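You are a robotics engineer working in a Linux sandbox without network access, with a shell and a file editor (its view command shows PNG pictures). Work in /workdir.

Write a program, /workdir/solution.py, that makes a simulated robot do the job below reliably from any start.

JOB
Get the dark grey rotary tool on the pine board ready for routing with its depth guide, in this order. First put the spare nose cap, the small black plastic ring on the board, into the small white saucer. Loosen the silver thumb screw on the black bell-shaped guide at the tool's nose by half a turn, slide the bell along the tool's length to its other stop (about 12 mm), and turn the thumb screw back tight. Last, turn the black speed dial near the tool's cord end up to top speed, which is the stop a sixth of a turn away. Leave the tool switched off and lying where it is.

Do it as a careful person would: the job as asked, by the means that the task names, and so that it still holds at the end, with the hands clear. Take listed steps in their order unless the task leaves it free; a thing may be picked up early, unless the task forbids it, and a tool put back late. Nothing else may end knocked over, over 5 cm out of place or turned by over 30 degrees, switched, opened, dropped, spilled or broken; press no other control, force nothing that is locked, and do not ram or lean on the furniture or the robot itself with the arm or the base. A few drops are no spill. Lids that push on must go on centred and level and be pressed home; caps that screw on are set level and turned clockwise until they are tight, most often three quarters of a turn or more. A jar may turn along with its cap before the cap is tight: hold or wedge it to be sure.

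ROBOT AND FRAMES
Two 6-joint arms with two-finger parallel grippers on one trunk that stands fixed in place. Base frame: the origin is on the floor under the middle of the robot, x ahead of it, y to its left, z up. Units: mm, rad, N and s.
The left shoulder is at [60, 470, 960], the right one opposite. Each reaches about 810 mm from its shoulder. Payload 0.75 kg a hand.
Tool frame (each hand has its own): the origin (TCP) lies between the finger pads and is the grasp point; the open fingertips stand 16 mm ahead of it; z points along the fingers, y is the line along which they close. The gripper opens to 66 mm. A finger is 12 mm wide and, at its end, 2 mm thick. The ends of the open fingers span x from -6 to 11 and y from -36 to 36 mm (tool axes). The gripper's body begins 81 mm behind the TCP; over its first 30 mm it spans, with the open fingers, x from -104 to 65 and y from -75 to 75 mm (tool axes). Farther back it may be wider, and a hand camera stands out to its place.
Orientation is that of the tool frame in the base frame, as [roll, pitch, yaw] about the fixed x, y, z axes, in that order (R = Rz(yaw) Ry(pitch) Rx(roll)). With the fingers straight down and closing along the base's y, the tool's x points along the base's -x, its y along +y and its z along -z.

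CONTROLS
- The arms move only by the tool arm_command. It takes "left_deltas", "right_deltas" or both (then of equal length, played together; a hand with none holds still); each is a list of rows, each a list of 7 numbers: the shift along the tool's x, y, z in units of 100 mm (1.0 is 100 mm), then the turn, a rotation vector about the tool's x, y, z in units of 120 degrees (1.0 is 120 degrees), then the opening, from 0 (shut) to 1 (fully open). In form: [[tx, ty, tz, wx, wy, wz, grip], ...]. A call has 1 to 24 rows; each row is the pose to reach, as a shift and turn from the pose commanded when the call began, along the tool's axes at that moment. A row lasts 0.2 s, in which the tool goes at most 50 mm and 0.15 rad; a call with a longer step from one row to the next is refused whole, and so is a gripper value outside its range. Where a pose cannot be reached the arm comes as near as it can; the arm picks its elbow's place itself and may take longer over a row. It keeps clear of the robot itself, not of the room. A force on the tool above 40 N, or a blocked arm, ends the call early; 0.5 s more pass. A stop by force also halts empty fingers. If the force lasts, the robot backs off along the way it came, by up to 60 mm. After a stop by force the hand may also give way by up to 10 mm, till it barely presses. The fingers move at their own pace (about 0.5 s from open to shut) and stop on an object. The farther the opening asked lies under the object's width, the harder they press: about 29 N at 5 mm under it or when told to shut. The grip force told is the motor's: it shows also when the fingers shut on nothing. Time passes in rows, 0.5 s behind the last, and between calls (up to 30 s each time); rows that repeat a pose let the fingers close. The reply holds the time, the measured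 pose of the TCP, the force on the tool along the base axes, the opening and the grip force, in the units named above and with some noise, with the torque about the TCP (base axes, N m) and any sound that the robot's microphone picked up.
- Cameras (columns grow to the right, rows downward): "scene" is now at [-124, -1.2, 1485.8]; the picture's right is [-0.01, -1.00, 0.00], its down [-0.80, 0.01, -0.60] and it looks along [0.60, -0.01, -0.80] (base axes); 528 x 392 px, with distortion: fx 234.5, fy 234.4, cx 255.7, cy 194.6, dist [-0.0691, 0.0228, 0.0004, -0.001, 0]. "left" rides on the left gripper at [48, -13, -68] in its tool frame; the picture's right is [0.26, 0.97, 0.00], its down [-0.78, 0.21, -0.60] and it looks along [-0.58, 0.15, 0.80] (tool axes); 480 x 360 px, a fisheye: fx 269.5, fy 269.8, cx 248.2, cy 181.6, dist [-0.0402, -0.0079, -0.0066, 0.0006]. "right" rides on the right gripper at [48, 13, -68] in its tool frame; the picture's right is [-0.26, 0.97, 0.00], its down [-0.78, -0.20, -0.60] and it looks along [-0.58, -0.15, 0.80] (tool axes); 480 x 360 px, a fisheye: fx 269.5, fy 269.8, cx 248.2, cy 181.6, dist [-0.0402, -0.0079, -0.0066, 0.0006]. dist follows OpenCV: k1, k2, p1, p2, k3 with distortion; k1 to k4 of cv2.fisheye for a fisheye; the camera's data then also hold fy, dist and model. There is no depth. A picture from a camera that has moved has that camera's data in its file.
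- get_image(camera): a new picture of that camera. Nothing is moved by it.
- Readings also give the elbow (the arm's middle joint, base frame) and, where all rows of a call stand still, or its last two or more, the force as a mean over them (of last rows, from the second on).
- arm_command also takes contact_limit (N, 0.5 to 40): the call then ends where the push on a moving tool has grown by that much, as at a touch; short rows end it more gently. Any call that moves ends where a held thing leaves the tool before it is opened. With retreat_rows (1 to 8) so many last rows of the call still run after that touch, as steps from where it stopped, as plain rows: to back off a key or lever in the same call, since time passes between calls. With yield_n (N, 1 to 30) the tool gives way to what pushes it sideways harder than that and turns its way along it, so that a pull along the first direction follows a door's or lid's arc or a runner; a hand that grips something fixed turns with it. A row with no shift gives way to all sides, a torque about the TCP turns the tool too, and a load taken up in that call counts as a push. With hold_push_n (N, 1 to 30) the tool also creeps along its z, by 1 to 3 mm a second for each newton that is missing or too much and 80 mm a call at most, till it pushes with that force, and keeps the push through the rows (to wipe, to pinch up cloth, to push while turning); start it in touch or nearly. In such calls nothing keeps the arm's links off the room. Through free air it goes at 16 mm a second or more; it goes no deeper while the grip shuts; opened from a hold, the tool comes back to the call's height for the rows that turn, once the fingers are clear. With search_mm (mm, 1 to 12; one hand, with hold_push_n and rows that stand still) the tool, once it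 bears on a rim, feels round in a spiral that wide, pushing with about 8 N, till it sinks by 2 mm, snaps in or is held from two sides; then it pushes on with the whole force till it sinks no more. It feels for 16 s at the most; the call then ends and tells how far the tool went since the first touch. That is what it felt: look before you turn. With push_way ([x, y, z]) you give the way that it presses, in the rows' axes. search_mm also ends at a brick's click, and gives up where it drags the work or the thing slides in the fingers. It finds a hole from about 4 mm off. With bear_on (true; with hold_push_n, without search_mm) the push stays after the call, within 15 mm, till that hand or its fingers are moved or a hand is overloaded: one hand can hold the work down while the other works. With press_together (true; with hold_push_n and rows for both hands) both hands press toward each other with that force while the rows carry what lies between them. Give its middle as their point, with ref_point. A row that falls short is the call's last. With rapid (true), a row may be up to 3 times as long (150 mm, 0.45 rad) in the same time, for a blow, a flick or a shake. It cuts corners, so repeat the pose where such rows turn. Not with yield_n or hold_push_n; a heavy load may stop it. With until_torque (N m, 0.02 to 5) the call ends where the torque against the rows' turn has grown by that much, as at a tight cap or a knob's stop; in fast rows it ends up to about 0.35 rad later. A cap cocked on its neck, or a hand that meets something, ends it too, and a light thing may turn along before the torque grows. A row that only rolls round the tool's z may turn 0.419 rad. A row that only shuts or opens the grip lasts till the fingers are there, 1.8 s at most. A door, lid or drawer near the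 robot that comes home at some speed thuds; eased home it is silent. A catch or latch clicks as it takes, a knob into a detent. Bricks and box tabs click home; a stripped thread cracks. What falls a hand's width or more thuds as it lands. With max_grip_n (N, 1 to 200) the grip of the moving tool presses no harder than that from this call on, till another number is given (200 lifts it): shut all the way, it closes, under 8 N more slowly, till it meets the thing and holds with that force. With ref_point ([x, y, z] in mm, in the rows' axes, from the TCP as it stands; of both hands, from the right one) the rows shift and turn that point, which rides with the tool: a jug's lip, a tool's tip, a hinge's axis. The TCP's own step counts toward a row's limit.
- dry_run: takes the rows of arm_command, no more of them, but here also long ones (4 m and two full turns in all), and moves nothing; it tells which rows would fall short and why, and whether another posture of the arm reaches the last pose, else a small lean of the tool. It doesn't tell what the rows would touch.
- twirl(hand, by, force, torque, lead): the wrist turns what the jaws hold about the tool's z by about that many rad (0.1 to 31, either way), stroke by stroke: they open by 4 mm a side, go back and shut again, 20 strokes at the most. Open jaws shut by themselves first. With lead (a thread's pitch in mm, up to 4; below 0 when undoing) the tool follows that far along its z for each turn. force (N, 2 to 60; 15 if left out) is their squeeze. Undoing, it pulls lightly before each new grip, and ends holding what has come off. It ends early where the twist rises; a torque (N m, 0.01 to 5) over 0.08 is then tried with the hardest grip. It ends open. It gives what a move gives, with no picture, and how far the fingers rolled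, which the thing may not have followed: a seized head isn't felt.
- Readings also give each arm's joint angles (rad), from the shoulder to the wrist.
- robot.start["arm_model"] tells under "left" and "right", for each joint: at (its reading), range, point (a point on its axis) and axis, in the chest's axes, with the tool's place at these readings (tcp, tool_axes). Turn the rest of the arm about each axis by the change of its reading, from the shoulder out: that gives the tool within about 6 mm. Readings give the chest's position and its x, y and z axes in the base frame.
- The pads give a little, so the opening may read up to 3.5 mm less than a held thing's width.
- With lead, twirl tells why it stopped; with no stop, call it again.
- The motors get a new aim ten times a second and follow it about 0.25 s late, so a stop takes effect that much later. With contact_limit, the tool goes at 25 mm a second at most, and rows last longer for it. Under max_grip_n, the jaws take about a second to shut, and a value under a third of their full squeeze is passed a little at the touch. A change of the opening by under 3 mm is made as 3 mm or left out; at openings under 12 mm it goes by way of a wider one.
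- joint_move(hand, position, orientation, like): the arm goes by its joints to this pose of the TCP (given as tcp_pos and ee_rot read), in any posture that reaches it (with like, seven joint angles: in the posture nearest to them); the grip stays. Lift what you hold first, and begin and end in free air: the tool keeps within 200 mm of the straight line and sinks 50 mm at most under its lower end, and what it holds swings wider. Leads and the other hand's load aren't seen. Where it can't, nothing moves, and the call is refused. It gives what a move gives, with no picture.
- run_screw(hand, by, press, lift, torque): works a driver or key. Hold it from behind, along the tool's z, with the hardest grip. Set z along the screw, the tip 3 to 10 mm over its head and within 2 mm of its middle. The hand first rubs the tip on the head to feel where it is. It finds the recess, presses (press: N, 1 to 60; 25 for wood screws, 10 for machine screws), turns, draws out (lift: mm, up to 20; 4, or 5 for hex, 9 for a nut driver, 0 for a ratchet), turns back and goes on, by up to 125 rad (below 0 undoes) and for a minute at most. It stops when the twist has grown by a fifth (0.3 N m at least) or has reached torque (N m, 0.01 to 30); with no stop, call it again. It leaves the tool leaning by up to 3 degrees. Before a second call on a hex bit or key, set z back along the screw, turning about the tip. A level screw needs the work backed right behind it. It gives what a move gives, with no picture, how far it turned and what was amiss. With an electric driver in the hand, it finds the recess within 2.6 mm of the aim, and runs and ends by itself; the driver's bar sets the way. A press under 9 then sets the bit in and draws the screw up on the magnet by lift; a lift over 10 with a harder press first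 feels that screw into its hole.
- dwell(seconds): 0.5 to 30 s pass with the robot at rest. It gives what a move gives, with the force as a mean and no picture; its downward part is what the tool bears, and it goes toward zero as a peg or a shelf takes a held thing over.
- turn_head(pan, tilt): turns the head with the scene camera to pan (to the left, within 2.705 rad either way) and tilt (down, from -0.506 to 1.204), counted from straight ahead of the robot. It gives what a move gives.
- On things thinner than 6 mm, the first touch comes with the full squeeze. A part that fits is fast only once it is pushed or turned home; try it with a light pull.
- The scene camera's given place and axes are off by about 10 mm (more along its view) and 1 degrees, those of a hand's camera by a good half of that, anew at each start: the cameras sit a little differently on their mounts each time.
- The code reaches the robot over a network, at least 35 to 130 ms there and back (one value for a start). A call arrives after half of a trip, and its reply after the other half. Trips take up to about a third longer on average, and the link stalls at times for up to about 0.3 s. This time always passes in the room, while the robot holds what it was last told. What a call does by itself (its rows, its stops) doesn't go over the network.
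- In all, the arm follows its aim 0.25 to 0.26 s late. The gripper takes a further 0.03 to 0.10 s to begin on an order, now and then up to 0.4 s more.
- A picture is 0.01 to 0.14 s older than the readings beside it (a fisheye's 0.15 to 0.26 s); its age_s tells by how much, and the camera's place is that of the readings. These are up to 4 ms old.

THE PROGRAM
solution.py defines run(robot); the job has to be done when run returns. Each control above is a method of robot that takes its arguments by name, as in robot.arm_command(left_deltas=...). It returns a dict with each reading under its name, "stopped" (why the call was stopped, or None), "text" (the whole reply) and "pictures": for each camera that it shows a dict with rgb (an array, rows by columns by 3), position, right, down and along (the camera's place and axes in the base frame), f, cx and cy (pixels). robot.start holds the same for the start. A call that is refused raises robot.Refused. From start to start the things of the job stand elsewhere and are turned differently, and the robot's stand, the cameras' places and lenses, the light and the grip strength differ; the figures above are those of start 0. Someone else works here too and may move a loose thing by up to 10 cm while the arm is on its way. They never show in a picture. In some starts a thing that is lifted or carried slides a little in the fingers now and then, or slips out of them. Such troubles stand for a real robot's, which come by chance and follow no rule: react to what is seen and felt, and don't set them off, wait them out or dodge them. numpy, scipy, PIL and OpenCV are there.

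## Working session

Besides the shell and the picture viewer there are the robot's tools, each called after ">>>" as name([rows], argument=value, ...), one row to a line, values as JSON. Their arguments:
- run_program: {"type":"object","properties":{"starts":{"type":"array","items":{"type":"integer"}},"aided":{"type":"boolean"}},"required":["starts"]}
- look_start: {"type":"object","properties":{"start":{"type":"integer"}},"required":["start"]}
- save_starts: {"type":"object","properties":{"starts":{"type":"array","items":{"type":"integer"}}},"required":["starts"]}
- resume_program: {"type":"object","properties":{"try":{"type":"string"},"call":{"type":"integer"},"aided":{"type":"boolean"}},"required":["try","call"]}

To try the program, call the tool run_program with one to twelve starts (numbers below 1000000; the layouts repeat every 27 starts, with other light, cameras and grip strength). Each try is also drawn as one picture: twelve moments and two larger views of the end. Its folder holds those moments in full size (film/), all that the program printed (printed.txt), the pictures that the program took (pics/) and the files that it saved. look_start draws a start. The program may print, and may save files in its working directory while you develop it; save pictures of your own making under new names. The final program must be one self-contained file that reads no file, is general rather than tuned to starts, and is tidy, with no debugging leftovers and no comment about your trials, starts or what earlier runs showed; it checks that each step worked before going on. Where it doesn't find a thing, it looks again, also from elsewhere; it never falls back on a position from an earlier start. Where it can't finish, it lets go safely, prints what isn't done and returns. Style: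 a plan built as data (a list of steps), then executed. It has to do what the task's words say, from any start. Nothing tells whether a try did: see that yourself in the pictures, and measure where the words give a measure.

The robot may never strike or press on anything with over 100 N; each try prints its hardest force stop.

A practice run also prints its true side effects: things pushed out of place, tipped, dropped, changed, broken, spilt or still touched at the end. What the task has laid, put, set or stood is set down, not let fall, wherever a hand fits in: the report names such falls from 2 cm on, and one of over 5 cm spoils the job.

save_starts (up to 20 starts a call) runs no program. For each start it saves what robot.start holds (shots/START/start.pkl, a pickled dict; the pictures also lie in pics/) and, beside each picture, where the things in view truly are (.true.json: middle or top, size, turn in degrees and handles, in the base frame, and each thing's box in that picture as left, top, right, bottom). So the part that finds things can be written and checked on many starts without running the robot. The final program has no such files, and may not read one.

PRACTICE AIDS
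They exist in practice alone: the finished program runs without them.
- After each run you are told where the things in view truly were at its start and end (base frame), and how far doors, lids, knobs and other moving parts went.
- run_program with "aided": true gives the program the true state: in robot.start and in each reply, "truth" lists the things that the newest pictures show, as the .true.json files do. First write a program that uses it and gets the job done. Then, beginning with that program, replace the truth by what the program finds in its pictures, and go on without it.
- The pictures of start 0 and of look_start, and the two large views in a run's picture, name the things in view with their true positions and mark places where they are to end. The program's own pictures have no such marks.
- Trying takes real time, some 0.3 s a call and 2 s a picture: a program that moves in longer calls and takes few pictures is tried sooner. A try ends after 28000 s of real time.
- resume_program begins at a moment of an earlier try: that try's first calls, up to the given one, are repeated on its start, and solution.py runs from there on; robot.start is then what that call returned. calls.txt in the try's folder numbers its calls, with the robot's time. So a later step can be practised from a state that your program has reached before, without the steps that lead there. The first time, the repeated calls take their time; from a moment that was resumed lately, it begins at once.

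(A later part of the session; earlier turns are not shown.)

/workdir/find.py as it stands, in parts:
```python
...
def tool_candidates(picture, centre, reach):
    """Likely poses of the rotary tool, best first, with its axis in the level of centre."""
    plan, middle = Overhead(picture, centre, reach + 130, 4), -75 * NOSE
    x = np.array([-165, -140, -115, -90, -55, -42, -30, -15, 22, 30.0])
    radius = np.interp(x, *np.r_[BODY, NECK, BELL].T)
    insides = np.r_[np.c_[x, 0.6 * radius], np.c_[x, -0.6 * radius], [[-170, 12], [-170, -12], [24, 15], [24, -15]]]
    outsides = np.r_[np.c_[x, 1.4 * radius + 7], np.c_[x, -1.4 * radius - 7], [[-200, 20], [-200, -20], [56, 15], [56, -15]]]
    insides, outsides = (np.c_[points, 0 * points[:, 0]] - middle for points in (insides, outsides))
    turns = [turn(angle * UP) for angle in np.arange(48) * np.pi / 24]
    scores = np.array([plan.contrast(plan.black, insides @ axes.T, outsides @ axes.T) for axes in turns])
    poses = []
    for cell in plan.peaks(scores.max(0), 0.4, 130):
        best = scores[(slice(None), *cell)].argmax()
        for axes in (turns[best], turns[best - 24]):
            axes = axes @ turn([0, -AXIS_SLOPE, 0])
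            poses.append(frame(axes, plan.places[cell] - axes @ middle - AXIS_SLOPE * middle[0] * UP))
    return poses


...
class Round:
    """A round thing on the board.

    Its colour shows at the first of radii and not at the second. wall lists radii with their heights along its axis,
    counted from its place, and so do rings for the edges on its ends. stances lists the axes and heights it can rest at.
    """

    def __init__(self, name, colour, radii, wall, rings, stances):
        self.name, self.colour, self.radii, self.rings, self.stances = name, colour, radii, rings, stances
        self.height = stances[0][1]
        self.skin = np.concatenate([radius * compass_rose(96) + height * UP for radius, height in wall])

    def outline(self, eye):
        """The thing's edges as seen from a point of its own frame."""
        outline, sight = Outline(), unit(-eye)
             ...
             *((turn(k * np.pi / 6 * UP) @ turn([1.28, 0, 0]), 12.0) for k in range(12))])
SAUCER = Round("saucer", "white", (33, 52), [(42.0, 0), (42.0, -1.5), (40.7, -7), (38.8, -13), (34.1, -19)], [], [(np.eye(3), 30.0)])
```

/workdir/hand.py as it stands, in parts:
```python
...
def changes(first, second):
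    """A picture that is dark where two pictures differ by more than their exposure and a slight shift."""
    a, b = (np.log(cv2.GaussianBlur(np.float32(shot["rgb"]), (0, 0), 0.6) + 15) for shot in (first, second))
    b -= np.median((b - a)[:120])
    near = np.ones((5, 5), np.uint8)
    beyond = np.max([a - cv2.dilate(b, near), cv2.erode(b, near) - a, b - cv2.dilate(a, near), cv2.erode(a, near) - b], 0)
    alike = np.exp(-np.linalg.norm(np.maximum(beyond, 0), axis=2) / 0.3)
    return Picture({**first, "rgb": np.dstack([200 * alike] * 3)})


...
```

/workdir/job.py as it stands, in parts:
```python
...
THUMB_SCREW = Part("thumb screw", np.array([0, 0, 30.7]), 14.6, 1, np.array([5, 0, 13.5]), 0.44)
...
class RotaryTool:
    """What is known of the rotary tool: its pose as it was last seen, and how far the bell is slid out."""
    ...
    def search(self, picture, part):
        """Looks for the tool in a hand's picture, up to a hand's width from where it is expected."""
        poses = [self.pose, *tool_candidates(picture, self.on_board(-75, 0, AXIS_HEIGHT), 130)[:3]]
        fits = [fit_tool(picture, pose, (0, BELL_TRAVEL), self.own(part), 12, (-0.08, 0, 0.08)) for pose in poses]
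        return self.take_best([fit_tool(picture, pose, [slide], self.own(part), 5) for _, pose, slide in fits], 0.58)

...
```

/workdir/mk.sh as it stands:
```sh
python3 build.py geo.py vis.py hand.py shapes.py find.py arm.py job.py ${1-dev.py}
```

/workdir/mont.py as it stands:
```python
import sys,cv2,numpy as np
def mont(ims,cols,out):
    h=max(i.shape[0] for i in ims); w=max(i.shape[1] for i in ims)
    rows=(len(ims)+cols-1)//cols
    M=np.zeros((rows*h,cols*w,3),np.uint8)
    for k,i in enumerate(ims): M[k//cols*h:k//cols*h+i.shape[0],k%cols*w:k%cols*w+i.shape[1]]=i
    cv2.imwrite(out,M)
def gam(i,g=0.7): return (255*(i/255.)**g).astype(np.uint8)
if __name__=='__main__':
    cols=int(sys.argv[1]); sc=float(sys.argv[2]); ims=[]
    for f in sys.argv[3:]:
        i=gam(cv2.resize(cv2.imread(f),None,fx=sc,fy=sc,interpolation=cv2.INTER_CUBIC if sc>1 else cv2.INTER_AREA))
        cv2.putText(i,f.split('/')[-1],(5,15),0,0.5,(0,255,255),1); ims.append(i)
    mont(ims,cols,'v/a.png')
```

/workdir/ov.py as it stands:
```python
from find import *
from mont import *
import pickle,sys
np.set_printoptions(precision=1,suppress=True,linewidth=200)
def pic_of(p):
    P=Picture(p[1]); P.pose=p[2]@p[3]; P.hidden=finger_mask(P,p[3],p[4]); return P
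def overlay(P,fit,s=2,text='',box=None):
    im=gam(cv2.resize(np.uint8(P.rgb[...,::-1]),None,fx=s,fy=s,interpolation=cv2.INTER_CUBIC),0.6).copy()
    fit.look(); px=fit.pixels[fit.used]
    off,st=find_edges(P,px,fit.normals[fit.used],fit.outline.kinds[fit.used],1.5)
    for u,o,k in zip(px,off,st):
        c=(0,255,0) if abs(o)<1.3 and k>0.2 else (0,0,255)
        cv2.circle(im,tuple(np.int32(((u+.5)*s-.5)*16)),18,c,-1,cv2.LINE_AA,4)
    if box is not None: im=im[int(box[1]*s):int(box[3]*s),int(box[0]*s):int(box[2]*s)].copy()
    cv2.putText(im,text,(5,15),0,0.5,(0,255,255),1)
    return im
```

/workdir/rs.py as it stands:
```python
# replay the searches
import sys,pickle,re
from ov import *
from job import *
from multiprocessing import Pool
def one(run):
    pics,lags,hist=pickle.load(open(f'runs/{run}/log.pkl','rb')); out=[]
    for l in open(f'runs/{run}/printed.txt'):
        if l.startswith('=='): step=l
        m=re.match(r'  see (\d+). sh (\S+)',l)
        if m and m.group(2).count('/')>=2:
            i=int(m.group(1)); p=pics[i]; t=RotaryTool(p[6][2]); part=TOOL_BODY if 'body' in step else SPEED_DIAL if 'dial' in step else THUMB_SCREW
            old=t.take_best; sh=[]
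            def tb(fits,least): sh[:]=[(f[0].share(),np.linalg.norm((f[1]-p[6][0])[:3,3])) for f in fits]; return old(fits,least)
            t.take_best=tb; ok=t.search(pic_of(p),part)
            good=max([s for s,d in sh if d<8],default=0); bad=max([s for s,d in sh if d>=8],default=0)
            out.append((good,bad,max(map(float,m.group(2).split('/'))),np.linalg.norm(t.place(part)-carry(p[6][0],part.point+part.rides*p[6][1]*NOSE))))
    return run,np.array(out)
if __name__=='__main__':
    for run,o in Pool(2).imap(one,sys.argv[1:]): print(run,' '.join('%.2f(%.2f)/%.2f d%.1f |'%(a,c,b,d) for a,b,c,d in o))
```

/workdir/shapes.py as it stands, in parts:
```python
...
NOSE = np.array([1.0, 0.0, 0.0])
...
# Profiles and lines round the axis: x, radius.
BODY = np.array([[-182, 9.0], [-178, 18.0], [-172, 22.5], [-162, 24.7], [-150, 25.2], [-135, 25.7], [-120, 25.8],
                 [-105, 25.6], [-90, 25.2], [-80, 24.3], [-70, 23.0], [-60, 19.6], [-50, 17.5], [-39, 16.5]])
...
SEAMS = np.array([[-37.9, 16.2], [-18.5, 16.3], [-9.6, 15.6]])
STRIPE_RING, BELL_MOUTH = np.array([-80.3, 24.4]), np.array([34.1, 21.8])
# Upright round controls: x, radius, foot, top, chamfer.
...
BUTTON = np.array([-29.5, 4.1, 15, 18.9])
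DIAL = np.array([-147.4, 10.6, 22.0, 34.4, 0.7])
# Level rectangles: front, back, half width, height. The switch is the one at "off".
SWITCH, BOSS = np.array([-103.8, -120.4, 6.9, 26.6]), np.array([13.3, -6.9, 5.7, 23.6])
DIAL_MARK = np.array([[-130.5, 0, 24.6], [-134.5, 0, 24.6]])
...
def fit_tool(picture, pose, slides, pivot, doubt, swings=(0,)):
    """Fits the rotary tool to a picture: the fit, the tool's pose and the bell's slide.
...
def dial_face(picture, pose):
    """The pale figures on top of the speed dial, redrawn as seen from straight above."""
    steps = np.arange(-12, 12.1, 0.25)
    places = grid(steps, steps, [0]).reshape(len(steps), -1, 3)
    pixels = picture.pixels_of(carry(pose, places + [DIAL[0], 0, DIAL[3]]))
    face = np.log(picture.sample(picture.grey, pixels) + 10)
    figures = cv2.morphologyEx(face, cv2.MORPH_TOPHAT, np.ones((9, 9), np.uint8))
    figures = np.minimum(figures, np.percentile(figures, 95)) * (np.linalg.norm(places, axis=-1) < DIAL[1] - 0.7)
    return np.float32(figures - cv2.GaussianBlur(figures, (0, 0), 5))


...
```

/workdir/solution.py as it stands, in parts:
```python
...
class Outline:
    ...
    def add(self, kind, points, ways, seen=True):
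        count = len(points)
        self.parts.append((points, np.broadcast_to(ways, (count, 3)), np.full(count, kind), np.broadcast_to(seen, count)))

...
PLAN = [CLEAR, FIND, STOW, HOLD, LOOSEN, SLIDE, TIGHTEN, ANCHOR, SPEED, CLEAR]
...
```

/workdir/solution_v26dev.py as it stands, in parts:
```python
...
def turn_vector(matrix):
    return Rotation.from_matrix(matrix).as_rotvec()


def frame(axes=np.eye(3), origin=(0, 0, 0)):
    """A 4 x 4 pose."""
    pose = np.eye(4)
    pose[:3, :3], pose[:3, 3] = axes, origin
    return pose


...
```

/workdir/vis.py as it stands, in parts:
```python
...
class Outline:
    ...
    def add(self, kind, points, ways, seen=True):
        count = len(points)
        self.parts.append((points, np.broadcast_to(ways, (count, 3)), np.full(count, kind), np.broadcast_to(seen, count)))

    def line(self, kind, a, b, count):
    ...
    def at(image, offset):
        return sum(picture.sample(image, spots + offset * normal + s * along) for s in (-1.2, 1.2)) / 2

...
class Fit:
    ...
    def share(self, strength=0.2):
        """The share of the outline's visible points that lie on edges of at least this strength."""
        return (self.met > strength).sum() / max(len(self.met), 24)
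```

```bash
cd /workdir; python3 - <<'EOF'
s=open('shapes.py').read()
a=s.index('BODY = np.array'); b=s.index('NECK = ')
s=s[:a]+'''BODY = np.array([[-182.4, 9.0], [-178.4, 18.1], [-172.4, 22.6], [-162, 24.6], [-150, 25.2], [-135, 25.7], [-120, 25.6],
                 [-105, 25.5], [-90, 25.1], [-80, 24.3], [-70, 23.0], [-60, 19.6], [-50, 17.5], [-39, 16.5]])
'''+s[b:]
s=s.replace("np.array([-80.3, 24.4])","np.array([-80.3, 24.5])")
s=s.replace("[-147.4, 10.6, 22.0, 34.4, 0.7]","[-147.4, 10.7, 22.6, 34.4, 0.85]")
s=s.replace("np.array([-103.8, -120.4, 6.9, 26.6]), np.array([13.3, -6.9, 5.7, 23.6])","np.array([-103.9, -120.6, 7.0, 26.4]), np.array([12.6, -7.1, 5.7, 23.7])")
s=s.replace("-88.4","-88.6").replace("DIAL[1] - 0.7","DIAL[1] - 1.2")
open('shapes.py','w').write(s)
EOF
R=$(ls runs | grep -E '^02[46]_'); export OMP_NUM_THREADS=1; python3 rp.py dial $R; python3 rp.py loosen $R | tail -1;  python3 rs.py $R | grep -v 024_start32
```

```text
024_start29 17 share 0.79 min 0.73 rms [1.2 0.7 0.3 1.2] worst z -0.6 at 81 minslide 12 inhand [ 5.6  0.2 12. ] [1.4 0.2 1. ] 
024_start31 12 share 0.84 min 0.79 rms [0.4 0.6 0.8 0.3] worst z 1.3 at 81 minslide 12 inhand [ 5.3  0.3 13.6] [0.4 0.1 0.3] 
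024_start33 12 share 0.89 min 0.80 rms [0.9 2.2 1.1 1. ] worst z -1.7 at 87 minslide 12 inhand [ 4.8  0.2 12.2] [0.3 0.2 0.7] 
024_start35 12 share 0.82 min 0.74 rms [0.5 0.7 1.  0.3] worst z 1.6 at 87 minslide 12 inhand [ 4.2  0.2 12.6] [0.5 0.1 0.3] 
024_start36 12 share 0.87 min 0.83 rms [1.4 0.7 0.9 0.4] worst z -1.6 at 82 minslide 12 inhand [ 5.6  0.1 12.4] [0.3 0.  0.4] 
024_start38 15 share 0.85 min 0.77 rms [2.8 0.6 0.9 0.8] worst z 1.9 at 90 minslide 12 inhand [ 6.   0.2 12.2] [1.  0.2 0.8] 
024_start39 12 share 0.84 min 0.79 rms [1.2 1.2 0.4 0.8] worst z 0.8 at 81 minslide 12 inhand [ 5.4  0.3 13.2] [0.9 0.1 0.9] 
026_start17 12 share 0.85 min 0.77 rms [0.5 0.7 1.2 0.3] worst z 2.0 at 86 minslide 12 inhand [ 5.4 -0.  12.5] [1.1 0.1 0.3] 
026_start32 12 share 0.87 min 0.82 rms [2.4 0.9 1.9 0.7] worst z 3.3 at 84 minslide 12 inhand [ 6.7  0.2 12.7] [0.3 0.  0.2] 
026_start40 31 share 0.87 min 0.75 rms [2.1 0.5 1.1 0.8] worst z -2.6 at 123 minslide 12 inhand [ 4.8  0.2 12.5] [1.5 0.1 1.5] 
026_start41 12 share 0.86 min 0.79 rms [1.4 0.8 0.4 0.4] worst z 0.6 at 81 minslide 12 inhand [ 5.4  0.3 11.2] [0.7 0.1 0.1] 
026_start42 12 share 0.86 min 0.81 rms [0.7 1.4 0.2 0.7] worst z 0.5 at 85 minslide 12 inhand [ 5.5 -0.  12.1] [0.4 0.1 0.2] 
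026_start43 12 share 0.83 min 0.76 rms [0.6 0.7 1.2 0.5] worst z 1.9 at 86 minslide 12 inhand [ 6.1 -0.  12.8] [1.2 0.1 0.5] 
ALL share 0.849 ['1.56', '0.95', '0.99', '0.72'] [5.40226470993977, 0.16571794690460295, 12.453029660018403] [1.1156716941611386, 0.18263097732421107, 0.9572784688009922]
ALL share 0.757 ['2.59', '2.70', '3.33', '1.12'] [4.7558950789670025, -0.6847284773397501, 13.663260984878958] [1.1898237362231567, 0.7823314056142845, 0.65691980335351]
024_start29 0.82(0.84)/0.34 d0.4 | 0.87(0.83)/0.41 d0.6 | 0.74(0.76)/0.39 d0.3 | 0.88(0.84)/0.44 d0.7 |
024_start31 0.81(0.81)/0.32 d0.3 | 0.82(0.87)/0.40 d0.7 | 0.77(0.76)/0.42 d0.4 | 0.85(0.83)/0.43 d1.0 |
024_start33 0.85(0.84)/0.41 d0.1 | 0.84(0.88)/0.33 d0.8 | 0.78(0.79)/0.53 d0.0 | 0.77(0.78)/0.38 d0.9 |
024_start35 0.83(0.82)/0.42 d0.7 | 0.84(0.80)/0.33 d1.1 | 0.74(0.75)/0.51 d0.0 | 0.80(0.79)/0.33 d0.7 |
024_start36 0.80(0.79)/0.33 d0.4 | 0.83(0.89)/0.30 d0.8 | 0.72(0.71)/0.38 d1.1 | 0.85(0.81)/0.34 d0.8 |
024_start38 0.80(0.81)/0.32 d0.1 | 0.84(0.84)/0.40 d0.8 | 0.73(0.74)/0.39 d0.4 | 0.81(0.80)/0.41 d0.7 |
024_start39 0.84(0.83)/0.34 d0.1 | 0.90(0.82)/0.31 d0.7 | 0.76(0.77)/0.48 d0.6 | 0.77(0.75)/0.47 d0.6 |
026_start17 0.86(0.85)/0.49 d0.7 | 0.84(0.80)/0.32 d1.0 | 0.77(0.76)/0.73 d0.2 | 0.81(0.80)/0.42 d0.8 |
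026_start32 0.82(0.82)/0.34 d0.5 | 0.82(0.89)/0.47 d1.4 | 0.76(0.72)/0.43 d0.5 | 0.87(0.83)/0.44 d0.7 |
026_start40 0.80(0.79)/0.48 d0.8 | 0.82(0.84)/0.40 d1.3 | 0.75(0.75)/0.39 d0.2 | 0.87(0.86)/0.35 d1.1 | 0.82(0.82)/0.47 d0.1 | 0.86(0.86)/0.36 d0.7 | 0.71(0.72)/0.37 d0.5 | 0.86(0.86)/0.41 d1.1 |
026_start41 0.82(0.84)/0.39 d0.4 | 0.83(0.81)/0.34 d0.8 | 0.76(0.74)/0.43 d0.6 | 0.84(0.81)/0.41 d0.8 |
026_start42 0.82(0.82)/0.47 d0.2 | 0.94(0.90)/0.36 d0.8 | 0.74(0.74)/0.48 d0.2 | 0.84(0.80)/0.41 d0.6 |
026_start43 0.82(0.81)/0.39 d0.3 | 0.82(0.86)/0.40 d1.7 | 0.76(0.74)/0.43 d0.3 | 0.78(0.76)/0.40 d0.8 |
```

```bash
cd /workdir; cat > t.py <<'EOF'
from ov import *
from job import *
pics,lags,hist=pickle.load(open('runs/026_start17/log.pkl','rb'))
p=pics[18]; t=RotaryTool(p[6][2]); old=t.take_best
def tb(fits,least):
    for f,pose,s in fits: print('%.2f'%f.share(),(pose-p[6][0])[:3,3],s,np.degrees(turn_vector(pose[:3,:3].T@p[6][0][:3,:3])))
    return old(fits,least)
t.take_best=tb; t.search(pic_of(p),THUMB_SCREW)
for i in (23,):
  p=pics[i]
  for sl in (0,3,6,9,12):
    pose=p[6][0]@frame(origin=-sl*NOSE)
    f,pose,s=fit_tool(pic_of(p),pose,[sl],THUMB_SCREW.point+sl*NOSE,3); print(i,sl,'%.2f %.1f'%(f.share(),s))
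EOF
python3 t.py
```

```text
0.77 [-0.  -0.1 -0.2] 0.0 [ 0.3 -0.   0.2]
0.73 [ 7.8  3.7 -8.1] 0.8725422301808079 [ 0.  -2.3 -1.8]
0.43 [  4.5 130.7 -14.3] 0.7034082266550807 [ 10.3   4.3 177.1]
0.42 [147.6 308.8 -15.6] 11.983046981254903 [  -4.    -7.  -152.3]
23 0 0.75 0.3
23 3 0.67 1.7
23 6 0.53 5.7
23 9 0.55 9.6
23 12 0.51 12.0
```

```bash
cd /workdir; cat geo.py build.py; sh mk.sh ''; awk 'length>120{print FILENAME": "FNR": "length}' solution.py; python3 -m pyflakes solution.py 2>&1 | head; python3 - <<'EOF'
import ast,re,collections
src=open('solution.py').read(); t=ast.parse(src)
names=set()
for n in ast.walk(t):
    if isinstance(n,(ast.FunctionDef,ast.ClassDef)): names.add(n.name)
    if isinstance(n,ast.Name) and isinstance(n.ctx,ast.Store): names.add(n.id)
    if isinstance(n,ast.Attribute) and isinstance(n.ctx,ast.Store): names.add(n.attr)
    if isinstance(n,ast.arg): names.add(n.arg)
print([n for n in names if len(re.findall(r'\b'+n+r'\b',src))<2])
attrs=collections.Counter(n.attr for n in ast.walk(t) if isinstance(n,ast.Attribute) and isinstance(n.ctx,ast.Load))
print([n.attr for n in ast.walk(t) if isinstance(n,ast.Attribute) and isinstance(n.ctx,ast.Store) and not attrs[n.attr]])
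print([f.name for c in t.body if isinstance(c,ast.ClassDef) for f in c.body if isinstance(f,ast.FunctionDef) and not attrs[f.name] and f.name!='__init__'])
EOF
wc solution.py; sed -n 1,40p solution.py
```

```text
from collections import Counter, namedtuple
from contextlib import suppress

import cv2
import numpy as np
from scipy.optimize import brentq
from scipy.spatial.transform import Rotation

UP = np.array([0.0, 0.0, 1.0])


def unit(v):
    v = np.asarray(v, float)
    return v / (np.linalg.norm(v, axis=-1, keepdims=True) + 1e-12)


def turn(vector):
    """Rotation matrix of a rotation vector."""
    return cv2.Rodrigues(np.asarray(vector, float))[0]


def turn_vector(matrix):
    return Rotation.from_matrix(matrix).as_rotvec()


def frame(axes=np.eye(3), origin=(0, 0, 0)):
    """A 4 x 4 pose."""
    pose = np.eye(4)
    pose[:3, :3], pose[:3, 3] = axes, origin
    return pose


def invert(pose):
    return frame(pose[:3, :3].T, -pose[:3, :3].T @ pose[:3, 3])


def carry(pose, points):
    """Points given in a pose's frame, in the frame that the pose is given in."""
    return np.asarray(points, float) @ pose[:3, :3].T + pose[:3, 3]


def nudge(x):
    """The pose of a shift x[:3] and a turn x[3:6]."""
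    return frame(turn(x[3:6]), x[:3])


def axes_round(way):
    """Three axes as rows, of which the last is the given way."""
    side = unit(np.cross(np.eye(3)[abs(way).argmin()], way))
    return np.array([side, np.cross(way, side), way])


def wrap(angle):
    return (angle + np.pi) % (2 * np.pi) - np.pi


def compass(vector):
    return np.arctan2(vector[1], vector[0])


def heading(angle):
    return np.stack([np.cos(angle), np.sin(angle), 0 * angle], -1)


def compass_rose(count):
    return heading(np.arange(count) * 2 * np.pi / count)


def grid(*axes):
    return np.stack(np.meshgrid(*axes, indexing="ij"), -1).reshape(-1, len(axes))
import sys,re
out=[]
for f in sys.argv[1:]:
    s=open(f).read()
    s=re.sub(r'^from (geo|vis|hand|shapes|arm|dev|find|job) import \*\n','',s,flags=re.M)
    out.append(s.strip('\n')+'\n')
open('solution.py','w').write('\n\n'.join(out))
solution.py: 133: 122
solution.py: 300: 122
solution.py: 524: 125
solution.py: 549: 121
solution.py: 614: 133
python3.13: No module named pyflakes
[]
['white']
[]
 1362  7498 62444 solution.py
from collections import Counter, namedtuple
from contextlib import suppress

import cv2
import numpy as np
from scipy.optimize import brentq
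from scipy.spatial.transform import Rotation

UP = np.array([0.0, 0.0, 1.0])


def unit(v):
    v = np.asarray(v, float)
    return v / (np.linalg.norm(v, axis=-1, keepdims=True) + 1e-12)


def turn(vector):
    """Rotation matrix of a rotation vector."""
    return cv2.Rodrigues(np.asarray(vector, float))[0]


def turn_vector(matrix):
    return Rotation.from_matrix(matrix).as_rotvec()


def frame(axes=np.eye(3), origin=(0, 0, 0)):
    """A 4 x 4 pose."""
    pose = np.eye(4)
    pose[:3, :3], pose[:3, 3] = axes, origin
    return pose


def invert(pose):
    return frame(pose[:3, :3].T, -pose[:3, :3].T @ pose[:3, 3])


def carry(pose, points):
    """Points given in a pose's frame, in the frame that the pose is given in."""
    return np.asarray(points, float) @ pose[:3, :3].T + pose[:3, 3]
```

```bash
cd /workdir; python3 - <<'EOF'
def sub(f,a,b):
    s=open(f).read(); assert a in s,(f,a); open(f,'w').write(s.replace(a,b))
sub('geo.py','from collections import','''"""Readies a rotary tool for routing: nose cap into the saucer, depth guide to its other stop, dial to top speed.

Things are found by fitting models of their shapes to the edges in a picture. Each hand measures its work with its
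own camera as it comes closer, since the arms' readings are some millimetres off. One hand steadies the tool while
the other works on it. The steps are listed in PLAN, at the end. Lengths are in mm and angles in rad.
"""
from collections import''')
sub('vis.py','''        self.parts.append((points, np.broadcast_to(ways, (count, 3)), np.full(count, kind), np.broadcast_to(seen, count)))
''','''        self.parts.append((points, np.broadcast_to(ways, (count, 3)), np.full(count, kind), np.full(count, seen)))
''')
sub('hand.py','''    beyond = np.max([a - cv2.dilate(b, near), cv2.erode(b, near) - a, b - cv2.dilate(a, near), cv2.erode(a, near) - b], 0)
''','''    beyond = np.max([np.maximum(p - cv2.dilate(q, near), cv2.erode(q, near) - p) for p, q in ((a, b), (b, a))], 0)
''')
sub('find.py','''    outsides = np.r_[np.c_[x, 1.4 * radius + 7], np.c_[x, -1.4 * radius - 7], [[-200, 20], [-200, -20], [56, 15], [56, -15]]]
''','''    beside = 1.4 * radius + 7
    outsides = np.r_[np.c_[x, beside], np.c_[x, -beside], [[-200, 20], [-200, -20], [56, 15], [56, -15]]]
''')
sub('find.py','''    Its colour shows at the first of radii and not at the second. wall lists radii with their heights along its axis,
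    counted from its place, and so do rings for the edges on its ends. stances lists the axes and heights it can rest at.
''','''    Its colour shows at the first of radii and not at the second. wall lists radii with their heights along its axis,
    counted from its place, and so do rings for the edges on its ends. stances lists the axes and the heights at
    which it can rest.
''')
sub('find.py','''SAUCER = Round("saucer", "white", (33, 52), [(42.0, 0), (42.0, -1.5), (40.7, -7), (38.8, -13), (34.1, -19)], [], [(np.eye(3), 30.0)])
''','''SAUCER = Round("saucer", "white", (33, 52), [(42.0, 0), (42.0, -1.5), (40.7, -7), (38.8, -13), (34.1, -19)],
               [], [(np.eye(3), 30.0)])
''')
EOF
sh mk.sh ''; awk 'length>120{print FILENAME": "FNR": "length}' solution.py; python3 -c "import solution"; sh mk.sh; python3 -c "import solution"
```

```text
(no output)
```

>>> run_program(starts=[40,45,46,47,48,49,50,52,53], aided=true)

```text
start 40: the program ran to its end; ended at 403 s after 238 calls; force stops 0; side effects: none; picture: runs/027_start40/film.png
truly, at the start (base frame, mm): nose cap middle [565.0, -126.0, 786.0], turned 90.0 degrees; oil saucer middle [421.0, 2.0, 794.0], turned -76.0 degrees; depth guide bell middle [510.0, -40.0, 812.0], slid to -0.0 (shut 0.0, open 12.0); rotary tool speed dial middle [510.0, 123.0, 835.0], turned to 120.0 degrees (shut 0.0, open 180.0); rotary tool power switch middle [510.0, 89.0, 834.0], slid to 0.0 (shut 0.0, open 13.0); rotary tool middle [510.0, 86.0, 805.0], turned -180.0 degrees; pine board middle [487.0, 33.0, 769.0], turned 104.0 degrees; depth guide middle [510.0, -21.0, 808.0], turned -180.0 degrees; collet wrench middle [460.0, -137.0, 780.0], turned 99.0 degrees; disc grinding stone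 middle [528.0, -134.0, 785.0], turned -74.0 degrees
truly, at the end (base frame, mm): nose cap middle [423.0, 2.0, 794.0], turned 113.0 degrees; oil saucer middle [421.0, 2.0, 794.0], turned -76.0 degrees; depth guide bell middle [505.0, -53.0, 812.0], slid to 12.0 (shut 0.0, open 12.0); rotary tool speed dial middle [510.0, 122.0, 836.0], turned to 180.0 degrees (shut 0.0, open 180.0); collet wrench middle [460.0, -137.0, 780.0], turned 99.0 degrees; rotary tool middle [509.0, 85.0, 806.0], turned 178.0 degrees
truly, parts that move: depth guide bell slides from 0 (shut) to 12 (open) mm: -0 at the start, -0 to 12 on the way, 12 at the end; rotary tool speed dial turns from 0 (shut) to 180 (open) degrees: 120 at the start, 120 to 180 on the way, 180 at the end; rotary tool power switch slides from 0 (shut) to 13 (open) mm: 0 at the start, 0 to 0 on the way, -0 at the end; depth guide thumb screw turns from 0 (shut) to 180 (open) degrees: 0 at the start, 0 to 180 on the way, 0 at the end; shaft lock button slides from 0 (shut) to 3 (open) mm: -0 at the start, -0 to -0 on the way, -0 at the end; collet nut turns from 0 (shut) to 180 (open) degrees: 0 at the start, 0 to 0 on the way, 0 at the end; rotary tool spindle turns from 0 (shut) to 360 (open) degrees: 0 at the start, 0 to 0 on the way, -0 at the end
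................................................................................................................................................................................................................................................................................................................................................................................................................................................................................................................................................................................................................................................................................................................................................................................................................................................................................................................................................................................................................................................................................................................................................................................................................................................................................................................................................................................................................................................................................................................................................................................................................................................................................................................................................................................................................................................................................................................................................................................................................................................................................................................................................................................................................................................................................................................................................................................................................................................................................................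...................................................................................................

start 45: the program ran to its end; ended at 426 s after 251 calls; force stops 0; side effects: none; picture: runs/027_start45/film.png
truly, at the start (base frame, mm): nose cap middle [565.0, -126.0, 786.0], turned 90.0 degrees; oil saucer middle [400.0, 85.0, 794.0], turned -54.0 degrees; depth guide bell middle [510.0, -40.0, 812.0], slid to -0.0 (shut 0.0, open 12.0); rotary tool speed dial middle [510.0, 123.0, 835.0], turned to 120.0 degrees (shut 0.0, open 180.0); rotary tool power switch middle [510.0, 89.0, 834.0], slid to 0.0 (shut 0.0, open 13.0); rotary tool middle [510.0, 86.0, 805.0], turned -180.0 degrees; collet wrench middle [460.0, -137.0, 780.0], turned 99.0 degrees; depth guide middle [510.0, -21.0, 808.0], turned -180.0 degrees; pine board middle [487.0, 33.0, 769.0], turned 104.0 degrees; spiral cutting bit middle [509.0, -108.0, 780.0], turned 163.0 degrees; disc grinding stone middle [528.0, -134.0, 785.0], turned -74.0 degrees
truly, at the end (base frame, mm): nose cap middle [411.0, 84.0, 794.0], turned 110.0 degrees; oil saucer middle [404.0, 84.0, 794.0], turned -61.0 degrees; depth guide bell middle [506.0, -55.0, 812.0], slid to 12.0 (shut 0.0, open 12.0); rotary tool speed dial middle [506.0, 120.0, 836.0], turned to 180.0 degrees (shut 0.0, open 180.0); collet wrench middle [460.0, -137.0, 780.0], turned 99.0 degrees; disc grinding stone middle [528.0, -134.0, 785.0], turned -74.0 degrees; spiral cutting bit middle [509.0, -108.0, 780.0], turned 163.0 degrees; rotary tool middle [506.0, 83.0, 806.0], turned 180.0 degrees
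truly, parts that move: depth guide bell slides from 0 (shut) to 12 (open) mm: -0 at the start, -0 to 12 on the way, 12 at the end; rotary tool speed dial turns from 0 (shut) to 180 (open) degrees: 120 at the start, 119.5 to 180 on the way, 180 at the end; rotary tool power switch slides from 0 (shut) to 13 (open) mm: 0 at the start, 0 to 0 on the way, -0 at the end; depth guide thumb screw turns from 0 (shut) to 180 (open) degrees: 0 at the start, 0 to 180 on the way, 0 at the end; shaft lock button slides from 0 (shut) to 3 (open) mm: -0 at the start, -0 to -0 on the way, -0 at the end; collet nut turns from 0 (shut) to 180 (open) degrees: 0 at the start, 0 to 0 on the way, 0 at the end; rotary tool spindle turns from 0 (shut) to 360 (open) degrees: 0 at the start, 0 to 0 on the way, -0 at the end
.....................................................................................................................................................................................................................................................................................................................................................................................................................................................................................................................................................................................................................................................................................................................................................................................................................................................................................................................................................................................................................................................................................................................................................................................................................................................................................................................................................................................................................................................................................................................................................................................................................................................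..............................................................................................................................................................................................................................................................................................................................................................................................................................................................................................................................................................................................................................................................................................................................................................................................................................................................................................................................................

start 46: the program ran to its end; ended at 436 s after 257 calls; force stops 0; side effects: none; picture: runs/027_start46/film.png
truly, at the start (base frame, mm): nose cap middle [565.0, -76.0, 786.0], turned 90.0 degrees; oil saucer middle [404.0, 75.0, 794.0], turned -174.0 degrees; depth guide thumb screw middle [510.0, 27.0, 838.0], turned to 0.0 degrees (shut 0.0, open 180.0); depth guide bell middle [510.0, 11.0, 812.0], slid to -0.0 (shut 0.0, open 12.0); rotary tool speed dial middle [510.0, 173.0, 835.0], turned to 120.0 degrees (shut 0.0, open 180.0); collet wrench middle [460.0, -87.0, 780.0], turned 99.0 degrees; rotary tool power switch middle [510.0, 139.0, 834.0], slid to 0.0 (shut 0.0, open 13.0); rotary tool middle [510.0, 136.0, 805.0], turned -180.0 degrees; depth guide middle [510.0, 29.0, 808.0], turned -180.0 degrees; pine board middle [487.0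, 83.0, 769.0], turned 104.0 degrees; disc grinding stone middle [528.0, -84.0, 785.0], turned -74.0 degrees
truly, at the end (base frame, mm): nose cap middle [405.0, 77.0, 794.0], turned 124.0 degrees; oil saucer middle [404.0, 75.0, 794.0], turned -174.0 degrees; depth guide bell middle [503.0, -4.0, 812.0], slid to 12.0 (shut 0.0, open 12.0); rotary tool speed dial middle [507.0, 171.0, 836.0], turned to 180.0 degrees (shut 0.0, open 180.0); rotary tool middle [506.0, 134.0, 806.0], turned 179.0 degrees; collet wrench middle [460.0, -87.0, 780.0], turned 99.0 degrees
truly, parts that move: depth guide thumb screw turns from 0 (shut) to 180 (open) degrees: 0 at the start, 0 to 180 on the way, 0 at the end; depth guide bell slides from 0 (shut) to 12 (open) mm: -0 at the start, -0 to 12 on the way, 12 at the end; rotary tool speed dial turns from 0 (shut) to 180 (open) degrees: 120 at the start, 119.8 to 180 on the way, 180 at the end; rotary tool power switch slides from 0 (shut) to 13 (open) mm: 0 at the start, 0 to 0 on the way, -0 at the end; shaft lock button slides from 0 (shut) to 3 (open) mm: -0 at the start, -0 to -0 on the way, -0 at the end; collet nut turns from 0 (shut) to 180 (open) degrees: 0 at the start, 0 to 0 on the way, 0 at the end; rotary tool spindle turns from 0 (shut) to 360 (open) degrees: 0 at the start, 0 to 0 on the way, -0 at the end
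................................................................................................................................................................................................................................................................................................................................................................................................................................................................................................................................................................................................................................................................................................................................................................................................................................................................................................................................................................................................................................................................................................................................................................................................................................................................................................................................................................................................................................................................................................................................................................................................................................................................................................................................................................................................................................................................................................................................................................................................................................................................................................................................................................................................................................................................................................................................................................................................................................................................................................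...................................................................................................

start 47: the program ran to its end; ended at 399 s after 243 calls; force stops 0; side effects: none; picture: runs/027_start47/film.png
truly, at the start (base frame, mm): nose cap middle [515.0, -76.0, 786.0], turned 90.0 degrees; oil saucer middle [362.0, 116.0, 794.0], turned -93.0 degrees; depth guide thumb screw middle [460.0, 27.0, 838.0], turned to 0.0 degrees (shut 0.0, open 180.0); depth guide bell middle [460.0, 10.0, 812.0], slid to -0.0 (shut 0.0, open 12.0); rotary tool speed dial middle [460.0, 173.0, 835.0], turned to 120.0 degrees (shut 0.0, open 180.0); rotary tool power switch middle [460.0, 139.0, 834.0], slid to 0.0 (shut 0.0, open 13.0); collet wrench middle [410.0, -87.0, 780.0], turned 99.0 degrees; rotary tool middle [460.0, 136.0, 805.0], turned -180.0 degrees; spiral cutting bit middle [459.0, -58.0, 780.0], turned 163.0 degrees; depth guide middle [460.0, 29.0, 808.0], turned -180.0 degrees; disc grinding stone middle [478.0, -84.0, 785.0], turned -74.0 degrees; pine board middle [437.0, 83.0, 769.0], turned 104.0 degrees; polishing compound block middle [690.0, 300.0, 771.0], turned 96.0 degrees
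truly, at the end (base frame, mm): nose cap middle [364.0, 120.0, 794.0], turned 127.0 degrees; oil saucer middle [362.0, 116.0, 794.0], turned -93.0 degrees; depth guide bell middle [460.0, -1.0, 812.0], slid to 12.0 (shut 0.0, open 12.0); rotary tool speed dial middle [458.0, 173.0, 836.0], turned to 180.0 degrees (shut 0.0, open 180.0); rotary tool middle [458.0, 137.0, 806.0], turned -179.0 degrees; collet wrench middle [410.0, -87.0, 780.0], turned 99.0 degrees; pine board middle [437.0, 83.0, 769.0], turned 104.0 degrees; disc grinding stone middle [478.0, -84.0, 785.0], turned -74.0 degrees; wire brush wheel middle [700.0, -428.0, 784.0], turned 90.0 degrees; sanding drum middle [700.0, -460.0, 786.0], turned 90.0 degrees; rotary tool plug middle [685.0, -550.0, 808.0], turned 90.0 degrees
truly, parts that move: depth guide thumb screw turns from 0 (shut) to 180 (open) degrees: 0 at the start, 0 to 180 on the way, 0.1 at the end; depth guide bell slides from 0 (shut) to 12 (open) mm: -0 at the start, -0 to 12 on the way, 12 at the end; rotary tool speed dial turns from 0 (shut) to 180 (open) degrees: 120 at the start, 120 to 180 on the way, 180 at the end; rotary tool power switch slides from 0 (shut) to 13 (open) mm: 0 at the start, 0 to 0 on the way, 0 at the end; shaft lock button slides from 0 (shut) to 3 (open) mm: -0 at the start, -0 to -0 on the way, -0 at the end; collet nut turns from 0 (shut) to 180 (open) degrees: 0 at the start, 0 to 0 on the way, 0 at the end; rotary tool spindle turns from 0 (shut) to 360 (open) degrees: 0 at the start, 0 to 0 on the way, -0 at the end
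................................................................................................................................................................................................................................................................................................................................................................................................................................................................................................................................................................................................................................................................................................................................................................................................................................................................................................................................................................................................................................................................................................................................................................................................................................................................................................................................................................................................................................................................................................................................................................................................................................................................................................................................................................................................................................................................................................................................................................................................................................................................................................................................................................................................................................................................................................................................................................................................................................................................................................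...................................................................................................

start 48: the program ran to its end; ended at 409 s after 253 calls; force stops 0; side effects: none; picture: runs/027_start48/film.png
truly, at the start (base frame, mm): nose cap middle [515.0, -26.0, 786.0], turned 90.0 degrees; oil saucer middle [374.0, 33.0, 794.0], turned 93.0 degrees; depth guide thumb screw middle [460.0, 77.0, 838.0], turned to 0.0 degrees (shut 0.0, open 180.0); depth guide bell middle [460.0, 60.0, 812.0], slid to -0.0 (shut 0.0, open 12.0); rotary tool speed dial middle [460.0, 223.0, 835.0], turned to 120.0 degrees (shut 0.0, open 180.0); rotary tool power switch middle [460.0, 189.0, 834.0], slid to 0.0 (shut 0.0, open 13.0); rotary tool middle [460.0, 186.0, 805.0], turned -180.0 degrees; collet wrench middle [410.0, -37.0, 780.0], turned 99.0 degrees; depth guide middle [460.0, 79.0, 808.0], turned -180.0 degrees; spiral cutting bit middle [459.0, -8.0, 780.0], turned 163.0 degrees; pine board middle [437.0, 133.0, 769.0], turned 104.0 degrees; disc grinding stone middle [478.0, -34.0, 785.0], turned -74.0 degrees
truly, at the end (base frame, mm): nose cap middle [372.0, 40.0, 794.0], turned 133.0 degrees; oil saucer middle [373.0, 36.0, 794.0], turned 98.0 degrees; depth guide thumb screw middle [452.0, 66.0, 838.0], turned to 0.2 degrees (shut 0.0, open 180.0); depth guide bell middle [451.0, 49.0, 812.0], slid to 12.0 (shut 0.0, open 12.0); rotary tool speed dial middle [459.0, 223.0, 836.0], turned to 180.0 degrees (shut 0.0, open 180.0); rotary tool power switch middle [458.0, 189.0, 835.0], slid to -0.0 (shut 0.0, open 13.0); rotary tool middle [457.0, 186.0, 806.0], turned 177.0 degrees; shaft lock button middle [454.0, 107.0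, 825.0], slid to -0.0 (shut 0.0, open 3.0); pine board middle [437.0, 133.0, 769.0], turned 104.0 degrees; depth guide middle [452.0, 80.0, 808.0], turned 177.0 degrees; rotary tool plug middle [685.0, -500.0, 808.0], turned 90.0 degrees; sanding drum middle [700.0, -410.0, 786.0], turned 90.0 degrees; wire brush wheel middle [700.0, -378.0, 784.0], turned 90.0 degrees; felt polishing bob middle [700.0, -346.0, 785.0], turned 90.0 degrees
truly, parts that move: depth guide thumb screw turns from 0 (shut) to 180 (open) degrees: 0 at the start, 0 to 180 on the way, 0.2 at the end; depth guide bell slides from 0 (shut) to 12 (open) mm: -0 at the start, -0 to 12 on the way, 12 at the end; rotary tool speed dial turns from 0 (shut) to 180 (open) degrees: 120 at the start, 119.7 to 180 on the way, 180 at the end; rotary tool power switch slides from 0 (shut) to 13 (open) mm: 0 at the start, 0 to 0 on the way, -0 at the end; shaft lock button slides from 0 (shut) to 3 (open) mm: -0 at the start, -0 to -0 on the way, -0 at the end; collet nut turns from 0 (shut) to 180 (open) degrees: 0 at the start, 0 to 0 on the way, 0 at the end; rotary tool spindle turns from 0 (shut) to 360 (open) degrees: 0 at the start, 0 to 0 on the way, -0 at the end
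................................................................................................................................................................................................................................................................................................................................................................................................................................................................................................................................................................................................................................................................................................................................................................................................................................................................................................................................................................................................................................................................................................................................................................................................................................................................................................................................................................................................................................................................................................................................................................................................................................................................................................................................................................................................................................................................................................................................................................................................................................................................................................................................................................................................................................................................................................................................................................................................................................................................................................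...................................................................................................

start 49: the program ran to its end; ended at 399 s after 241 calls; force stops 0; side effects: none; picture: runs/027_start49/film.png
truly, at the start (base frame, mm): nose cap middle [565.0, -76.0, 786.0], turned 90.0 degrees; oil saucer middle [420.0, 37.0, 794.0], turned 84.0 degrees; depth guide bell middle [510.0, 10.0, 812.0], slid to -0.0 (shut 0.0, open 12.0); rotary tool speed dial middle [510.0, 173.0, 835.0], turned to 120.0 degrees (shut 0.0, open 180.0); rotary tool power switch middle [510.0, 139.0, 834.0], slid to 0.0 (shut 0.0, open 13.0); rotary tool middle [510.0, 136.0, 805.0], turned -180.0 degrees; depth guide middle [510.0, 29.0, 808.0], turned -180.0 degrees; pine board middle [487.0, 83.0, 769.0], turned 104.0 degrees; collet wrench middle [460.0, -87.0, 780.0], turned 99.0 degrees; spiral cutting bit middle [509.0, -58.0, 780.0], turned 163.0 degrees; disc grinding stone middle [528.0, -84.0, 785.0], turned -74.0 degrees
truly, at the end (base frame, mm): nose cap middle [424.0, 39.0, 794.0], turned 122.0 degrees; oil saucer middle [421.0, 38.0, 794.0], turned 84.0 degrees; depth guide thumb screw middle [503.0, 15.0, 838.0], turned to 0.3 degrees (shut 0.0, open 180.0); depth guide bell middle [503.0, -2.0, 812.0], slid to 12.0 (shut 0.0, open 12.0); rotary tool speed dial middle [506.0, 173.0, 836.0], turned to 180.0 degrees (shut 0.0, open 180.0); rotary tool power switch middle [505.0, 139.0, 835.0], slid to -0.0 (shut 0.0, open 13.0); rotary tool middle [505.0, 136.0, 806.0], turned 179.0 degrees; collet wrench middle [460.0, -87.0, 780.0], turned 99.0 degrees; shaft lock button middle [504.0, 56.0, 825.0], slid to -0.0 (shut 0.0,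 open 3.0)
truly, parts that move: depth guide bell slides from 0 (shut) to 12 (open) mm: -0 at the start, -0 to 12 on the way, 12 at the end; rotary tool speed dial turns from 0 (shut) to 180 (open) degrees: 120 at the start, 120 to 180 on the way, 180 at the end; rotary tool power switch slides from 0 (shut) to 13 (open) mm: 0 at the start, 0 to 0 on the way, -0 at the end; depth guide thumb screw turns from 0 (shut) to 180 (open) degrees: 0 at the start, 0 to 180 on the way, 0.3 at the end; shaft lock button slides from 0 (shut) to 3 (open) mm: -0 at the start, -0 to -0 on the way, -0 at the end; collet nut turns from 0 (shut) to 180 (open) degrees: 0 at the start, 0 to 0 on the way, 0 at the end; rotary tool spindle turns from 0 (shut) to 360 (open) degrees: 0 at the start, 0 to 0 on the way, -0 at the end
..........................................................................................................................................................................................................................................................................................................................................................................................................................................................................................................................................................................................................................................................................................................................................................................................................................................................................................................................................................................................................................................................................................................................................................................................................................................................................................................................................................................................................................................................................................................................................................................................................................................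.........................................................................................................................................................................................................................................................................................................................................................................................................................................................................................................................................................................................................................................................................................................................................................................................................................................................................................................................................................

start 50: the program ran to its end; ended at 415 s after 247 calls; force stops 0; side effects: none; picture: runs/027_start50/film.png
truly, at the start (base frame, mm): nose cap middle [565.0, -126.0, 786.0], turned 90.0 degrees; oil saucer middle [424.0, -58.0, 794.0], turned 178.0 degrees; depth guide thumb screw middle [510.0, -23.0, 838.0], turned to 0.0 degrees (shut 0.0, open 180.0); depth guide bell middle [510.0, -39.0, 812.0], slid to -0.0 (shut 0.0, open 12.0); rotary tool speed dial middle [510.0, 123.0, 835.0], turned to 120.0 degrees (shut 0.0, open 180.0); rotary tool power switch middle [510.0, 89.0, 834.0], slid to 0.0 (shut 0.0, open 13.0); rotary tool middle [510.0, 86.0, 805.0], turned -180.0 degrees; pine board middle [487.0, 33.0, 769.0], turned 104.0 degrees; depth guide middle [510.0, -21.0, 808.0], turned -180.0 degrees; collet wrench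 middle [460.0, -137.0, 780.0], turned 99.0 degrees; spiral cutting bit middle [509.0, -108.0, 780.0], turned 163.0 degrees; disc grinding stone middle [528.0, -134.0, 785.0], turned -74.0 degrees
truly, at the end (base frame, mm): nose cap middle [424.0, -54.0, 794.0], turned 119.0 degrees; oil saucer middle [424.0, -58.0, 794.0], turned 178.0 degrees; depth guide bell middle [500.0, -53.0, 812.0], slid to 12.0 (shut 0.0, open 12.0); rotary tool speed dial middle [504.0, 121.0, 836.0], turned to 180.0 degrees (shut 0.0, open 180.0); collet wrench middle [460.0, -137.0, 780.0], turned 99.0 degrees; rotary tool middle [503.0, 84.0, 806.0], turned 179.0 degrees
truly, parts that move: depth guide thumb screw turns from 0 (shut) to 180 (open) degrees: 0 at the start, 0 to 180 on the way, 0.1 at the end; depth guide bell slides from 0 (shut) to 12 (open) mm: -0 at the start, -0 to 12 on the way, 12 at the end; rotary tool speed dial turns from 0 (shut) to 180 (open) degrees: 120 at the start, 119.7 to 180 on the way, 180 at the end; rotary tool power switch slides from 0 (shut) to 13 (open) mm: 0 at the start, 0 to 0 on the way, -0 at the end; shaft lock button slides from 0 (shut) to 3 (open) mm: -0 at the start, -0 to -0 on the way, -0 at the end; collet nut turns from 0 (shut) to 180 (open) degrees: 0 at the start, 0 to 0 on the way, 0 at the end; rotary tool spindle turns from 0 (shut) to 360 (open) degrees: 0 at the start, 0 to 0 on the way, -0 at the end
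................................................................................................................................................................................................................................................................................................................................................................................................................................................................................................................................................................................................................................................................................................................................................................................................................................................................................................................................................................................................................................................................................................................................................................................................................................................................................................................................................................................................................................................................................................................................................................................................................................................................................................................................................................................................................................................................................................................................................................................................................................................................................................................................................................................................................................................................................................................................................................................................................................................................................................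...................................................................................................

start 52: the program ran to its end; ended at 413 s after 239 calls; force stops 0; side effects: none; picture: runs/027_start52/film.png
truly, at the start (base frame, mm): nose cap middle [565.0, -76.0, 786.0], turned 90.0 degrees; oil saucer middle [406.0, 86.0, 794.0], turned -106.0 degrees; depth guide bell middle [510.0, 10.0, 812.0], slid to -0.0 (shut 0.0, open 12.0); rotary tool speed dial middle [510.0, 173.0, 835.0], turned to 120.0 degrees (shut 0.0, open 180.0); collet wrench middle [460.0, -87.0, 780.0], turned 99.0 degrees; spiral cutting bit middle [509.0, -58.0, 780.0], turned 163.0 degrees; depth guide middle [510.0, 29.0, 808.0], turned -180.0 degrees; disc grinding stone middle [528.0, -84.0, 785.0], turned -74.0 degrees; pine board middle [487.0, 83.0, 769.0], turned 104.0 degrees; rotary tool power switch middle [510.0, 139.0, 834.0], slid to 0.0 (shut 0.0, open 13.0); rotary tool middle [510.0, 136.0, 805.0], turned -180.0 degrees
truly, at the end (base frame, mm): nose cap middle [404.0, 91.0, 794.0], turned 129.0 degrees; oil saucer middle [404.0, 87.0, 794.0], turned -103.0 degrees; depth guide thumb screw middle [507.0, 14.0, 838.0], turned to 0.6 degrees (shut 0.0, open 180.0); depth guide bell middle [507.0, -2.0, 812.0], slid to 12.0 (shut 0.0, open 12.0); rotary tool speed dial middle [505.0, 172.0, 836.0], turned to 180.0 degrees (shut 0.0, open 180.0); rotary tool power switch middle [506.0, 138.0, 835.0], slid to -0.0 (shut 0.0, open 13.0); rotary tool middle [506.0, 135.0, 806.0], turned -179.0 degrees; collet wrench middle [460.0, -87.0, 780.0], turned 99.0 degrees; shaft lock button middle [506.0, 56.0, 825.0], slid to -0.0 (shut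 0.0, open 3.0); pine board middle [487.0, 82.0, 769.0], turned 104.0 degrees
truly, parts that move: depth guide bell slides from 0 (shut) to 12 (open) mm: -0 at the start, -0 to 12 on the way, 12 at the end; rotary tool speed dial turns from 0 (shut) to 180 (open) degrees: 120 at the start, 120 to 180 on the way, 180 at the end; rotary tool power switch slides from 0 (shut) to 13 (open) mm: 0 at the start, 0 to 0 on the way, -0 at the end; depth guide thumb screw turns from 0 (shut) to 180 (open) degrees: 0 at the start, 0 to 180 on the way, 0.6 at the end; shaft lock button slides from 0 (shut) to 3 (open) mm: -0 at the start, -0 to -0 on the way, -0 at the end; collet nut turns from 0 (shut) to 180 (open) degrees: 0 at the start, 0 to 0 on the way, 0 at the end; rotary tool spindle turns from 0 (shut) to 360 (open) degrees: 0 at the start, 0 to 0 on the way, -0 at the end
.......................................................................................................................................................................................................................................................................................................................................................................................................................................................................................................................................................................................................................................................................................................................................................................................................................................................................................................................................................................................................................................................................................................................................................................................................................................................................................................................................................................................................................................................................................................................................................................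............................................................................................................................................................................................................................................................................................................................................................................................................................................................................................................................................................................................................................................................................................................................................................................................................................................................................................................................................................................................................................

start 53: the program ran to its end; ended at 413 s after 235 calls; force stops 0; side effects: none; picture: runs/027_start53/film.png
truly, at the start (base frame, mm): nose cap middle [565.0, -76.0, 786.0], turned 90.0 degrees; oil saucer middle [423.0, 54.0, 794.0], turned -77.0 degrees; depth guide bell middle [510.0, 11.0, 812.0], slid to -0.0 (shut 0.0, open 12.0); rotary tool speed dial middle [510.0, 173.0, 835.0], turned to 120.0 degrees (shut 0.0, open 180.0); collet wrench middle [460.0, -87.0, 780.0], turned 99.0 degrees; spiral cutting bit middle [509.0, -58.0, 780.0], turned 163.0 degrees; disc grinding stone middle [528.0, -84.0, 785.0], turned -74.0 degrees; depth guide middle [510.0, 29.0, 808.0], turned -180.0 degrees; rotary tool power switch middle [510.0, 139.0, 834.0], slid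 to 0.0 (shut 0.0, open 13.0); pine board middle [487.0, 83.0, 769.0], turned 104.0 degrees; rotary tool middle [510.0, 136.0, 805.0], turned -180.0 degrees
truly, at the end (base frame, mm): nose cap middle [426.0, 54.0, 794.0], turned 123.0 degrees; oil saucer middle [423.0, 54.0, 794.0], turned -77.0 degrees; depth guide thumb screw middle [512.0, 15.0, 838.0], turned to 0.0 degrees (shut 0.0, open 180.0); depth guide bell middle [512.0, -2.0, 812.0], slid to 12.0 (shut 0.0, open 12.0); rotary tool speed dial middle [511.0, 173.0, 836.0], turned to 180.0 degrees (shut 0.0, open 180.0); rotary tool middle [511.0, 136.0, 806.0], turned -180.0 degrees; collet wrench middle [460.0, -87.0, 780.0], turned 99.0 degrees; shaft lock button middle [512.0, 56.0, 825.0], slid to -0.0 (shut 0.0, open 3.0); pine board middle [487.0, 83.0, 769.0], turned 104.0 degrees
truly, parts that move: depth guide bell slides from 0 (shut) to 12 (open) mm: -0 at the start, -0 to 12 on the way, 12 at the end; rotary tool speed dial turns from 0 (shut) to 180 (open) degrees: 120 at the start, 120 to 180 on the way, 180 at the end; rotary tool power switch slides from 0 (shut) to 13 (open) mm: 0 at the start, 0 to 0 on the way, -0 at the end; depth guide thumb screw turns from 0 (shut) to 180 (open) degrees: 0 at the start, 0 to 180 on the way, 0 at the end; shaft lock button slides from 0 (shut) to 3 (open) mm: -0 at the start, -0 to -0 on the way, -0 at the end; collet nut turns from 0 (shut) to 180 (open) degrees: 0 at the start, 0 to 0 on the way, 0 at the end; rotary tool spindle turns from 0 (shut) to 360 (open) degrees: 0 at the start, 0 to 0 on the way, 0 at the end
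................................................................................................................................................................................................................................................................................................................................................................................................................................................................................................................................................................................................................................................................................................................................................................................................................................................................................................................................................................................................................................................................................................................................................................................................................................................................................................................................................................................................................................................................................................................................................................................................................................................................................................................................................................................................................................................................................................................................................................................................................................................................................................................................................................................................................................................................................................................................................................................................................................................................................................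...................................................................................................
```

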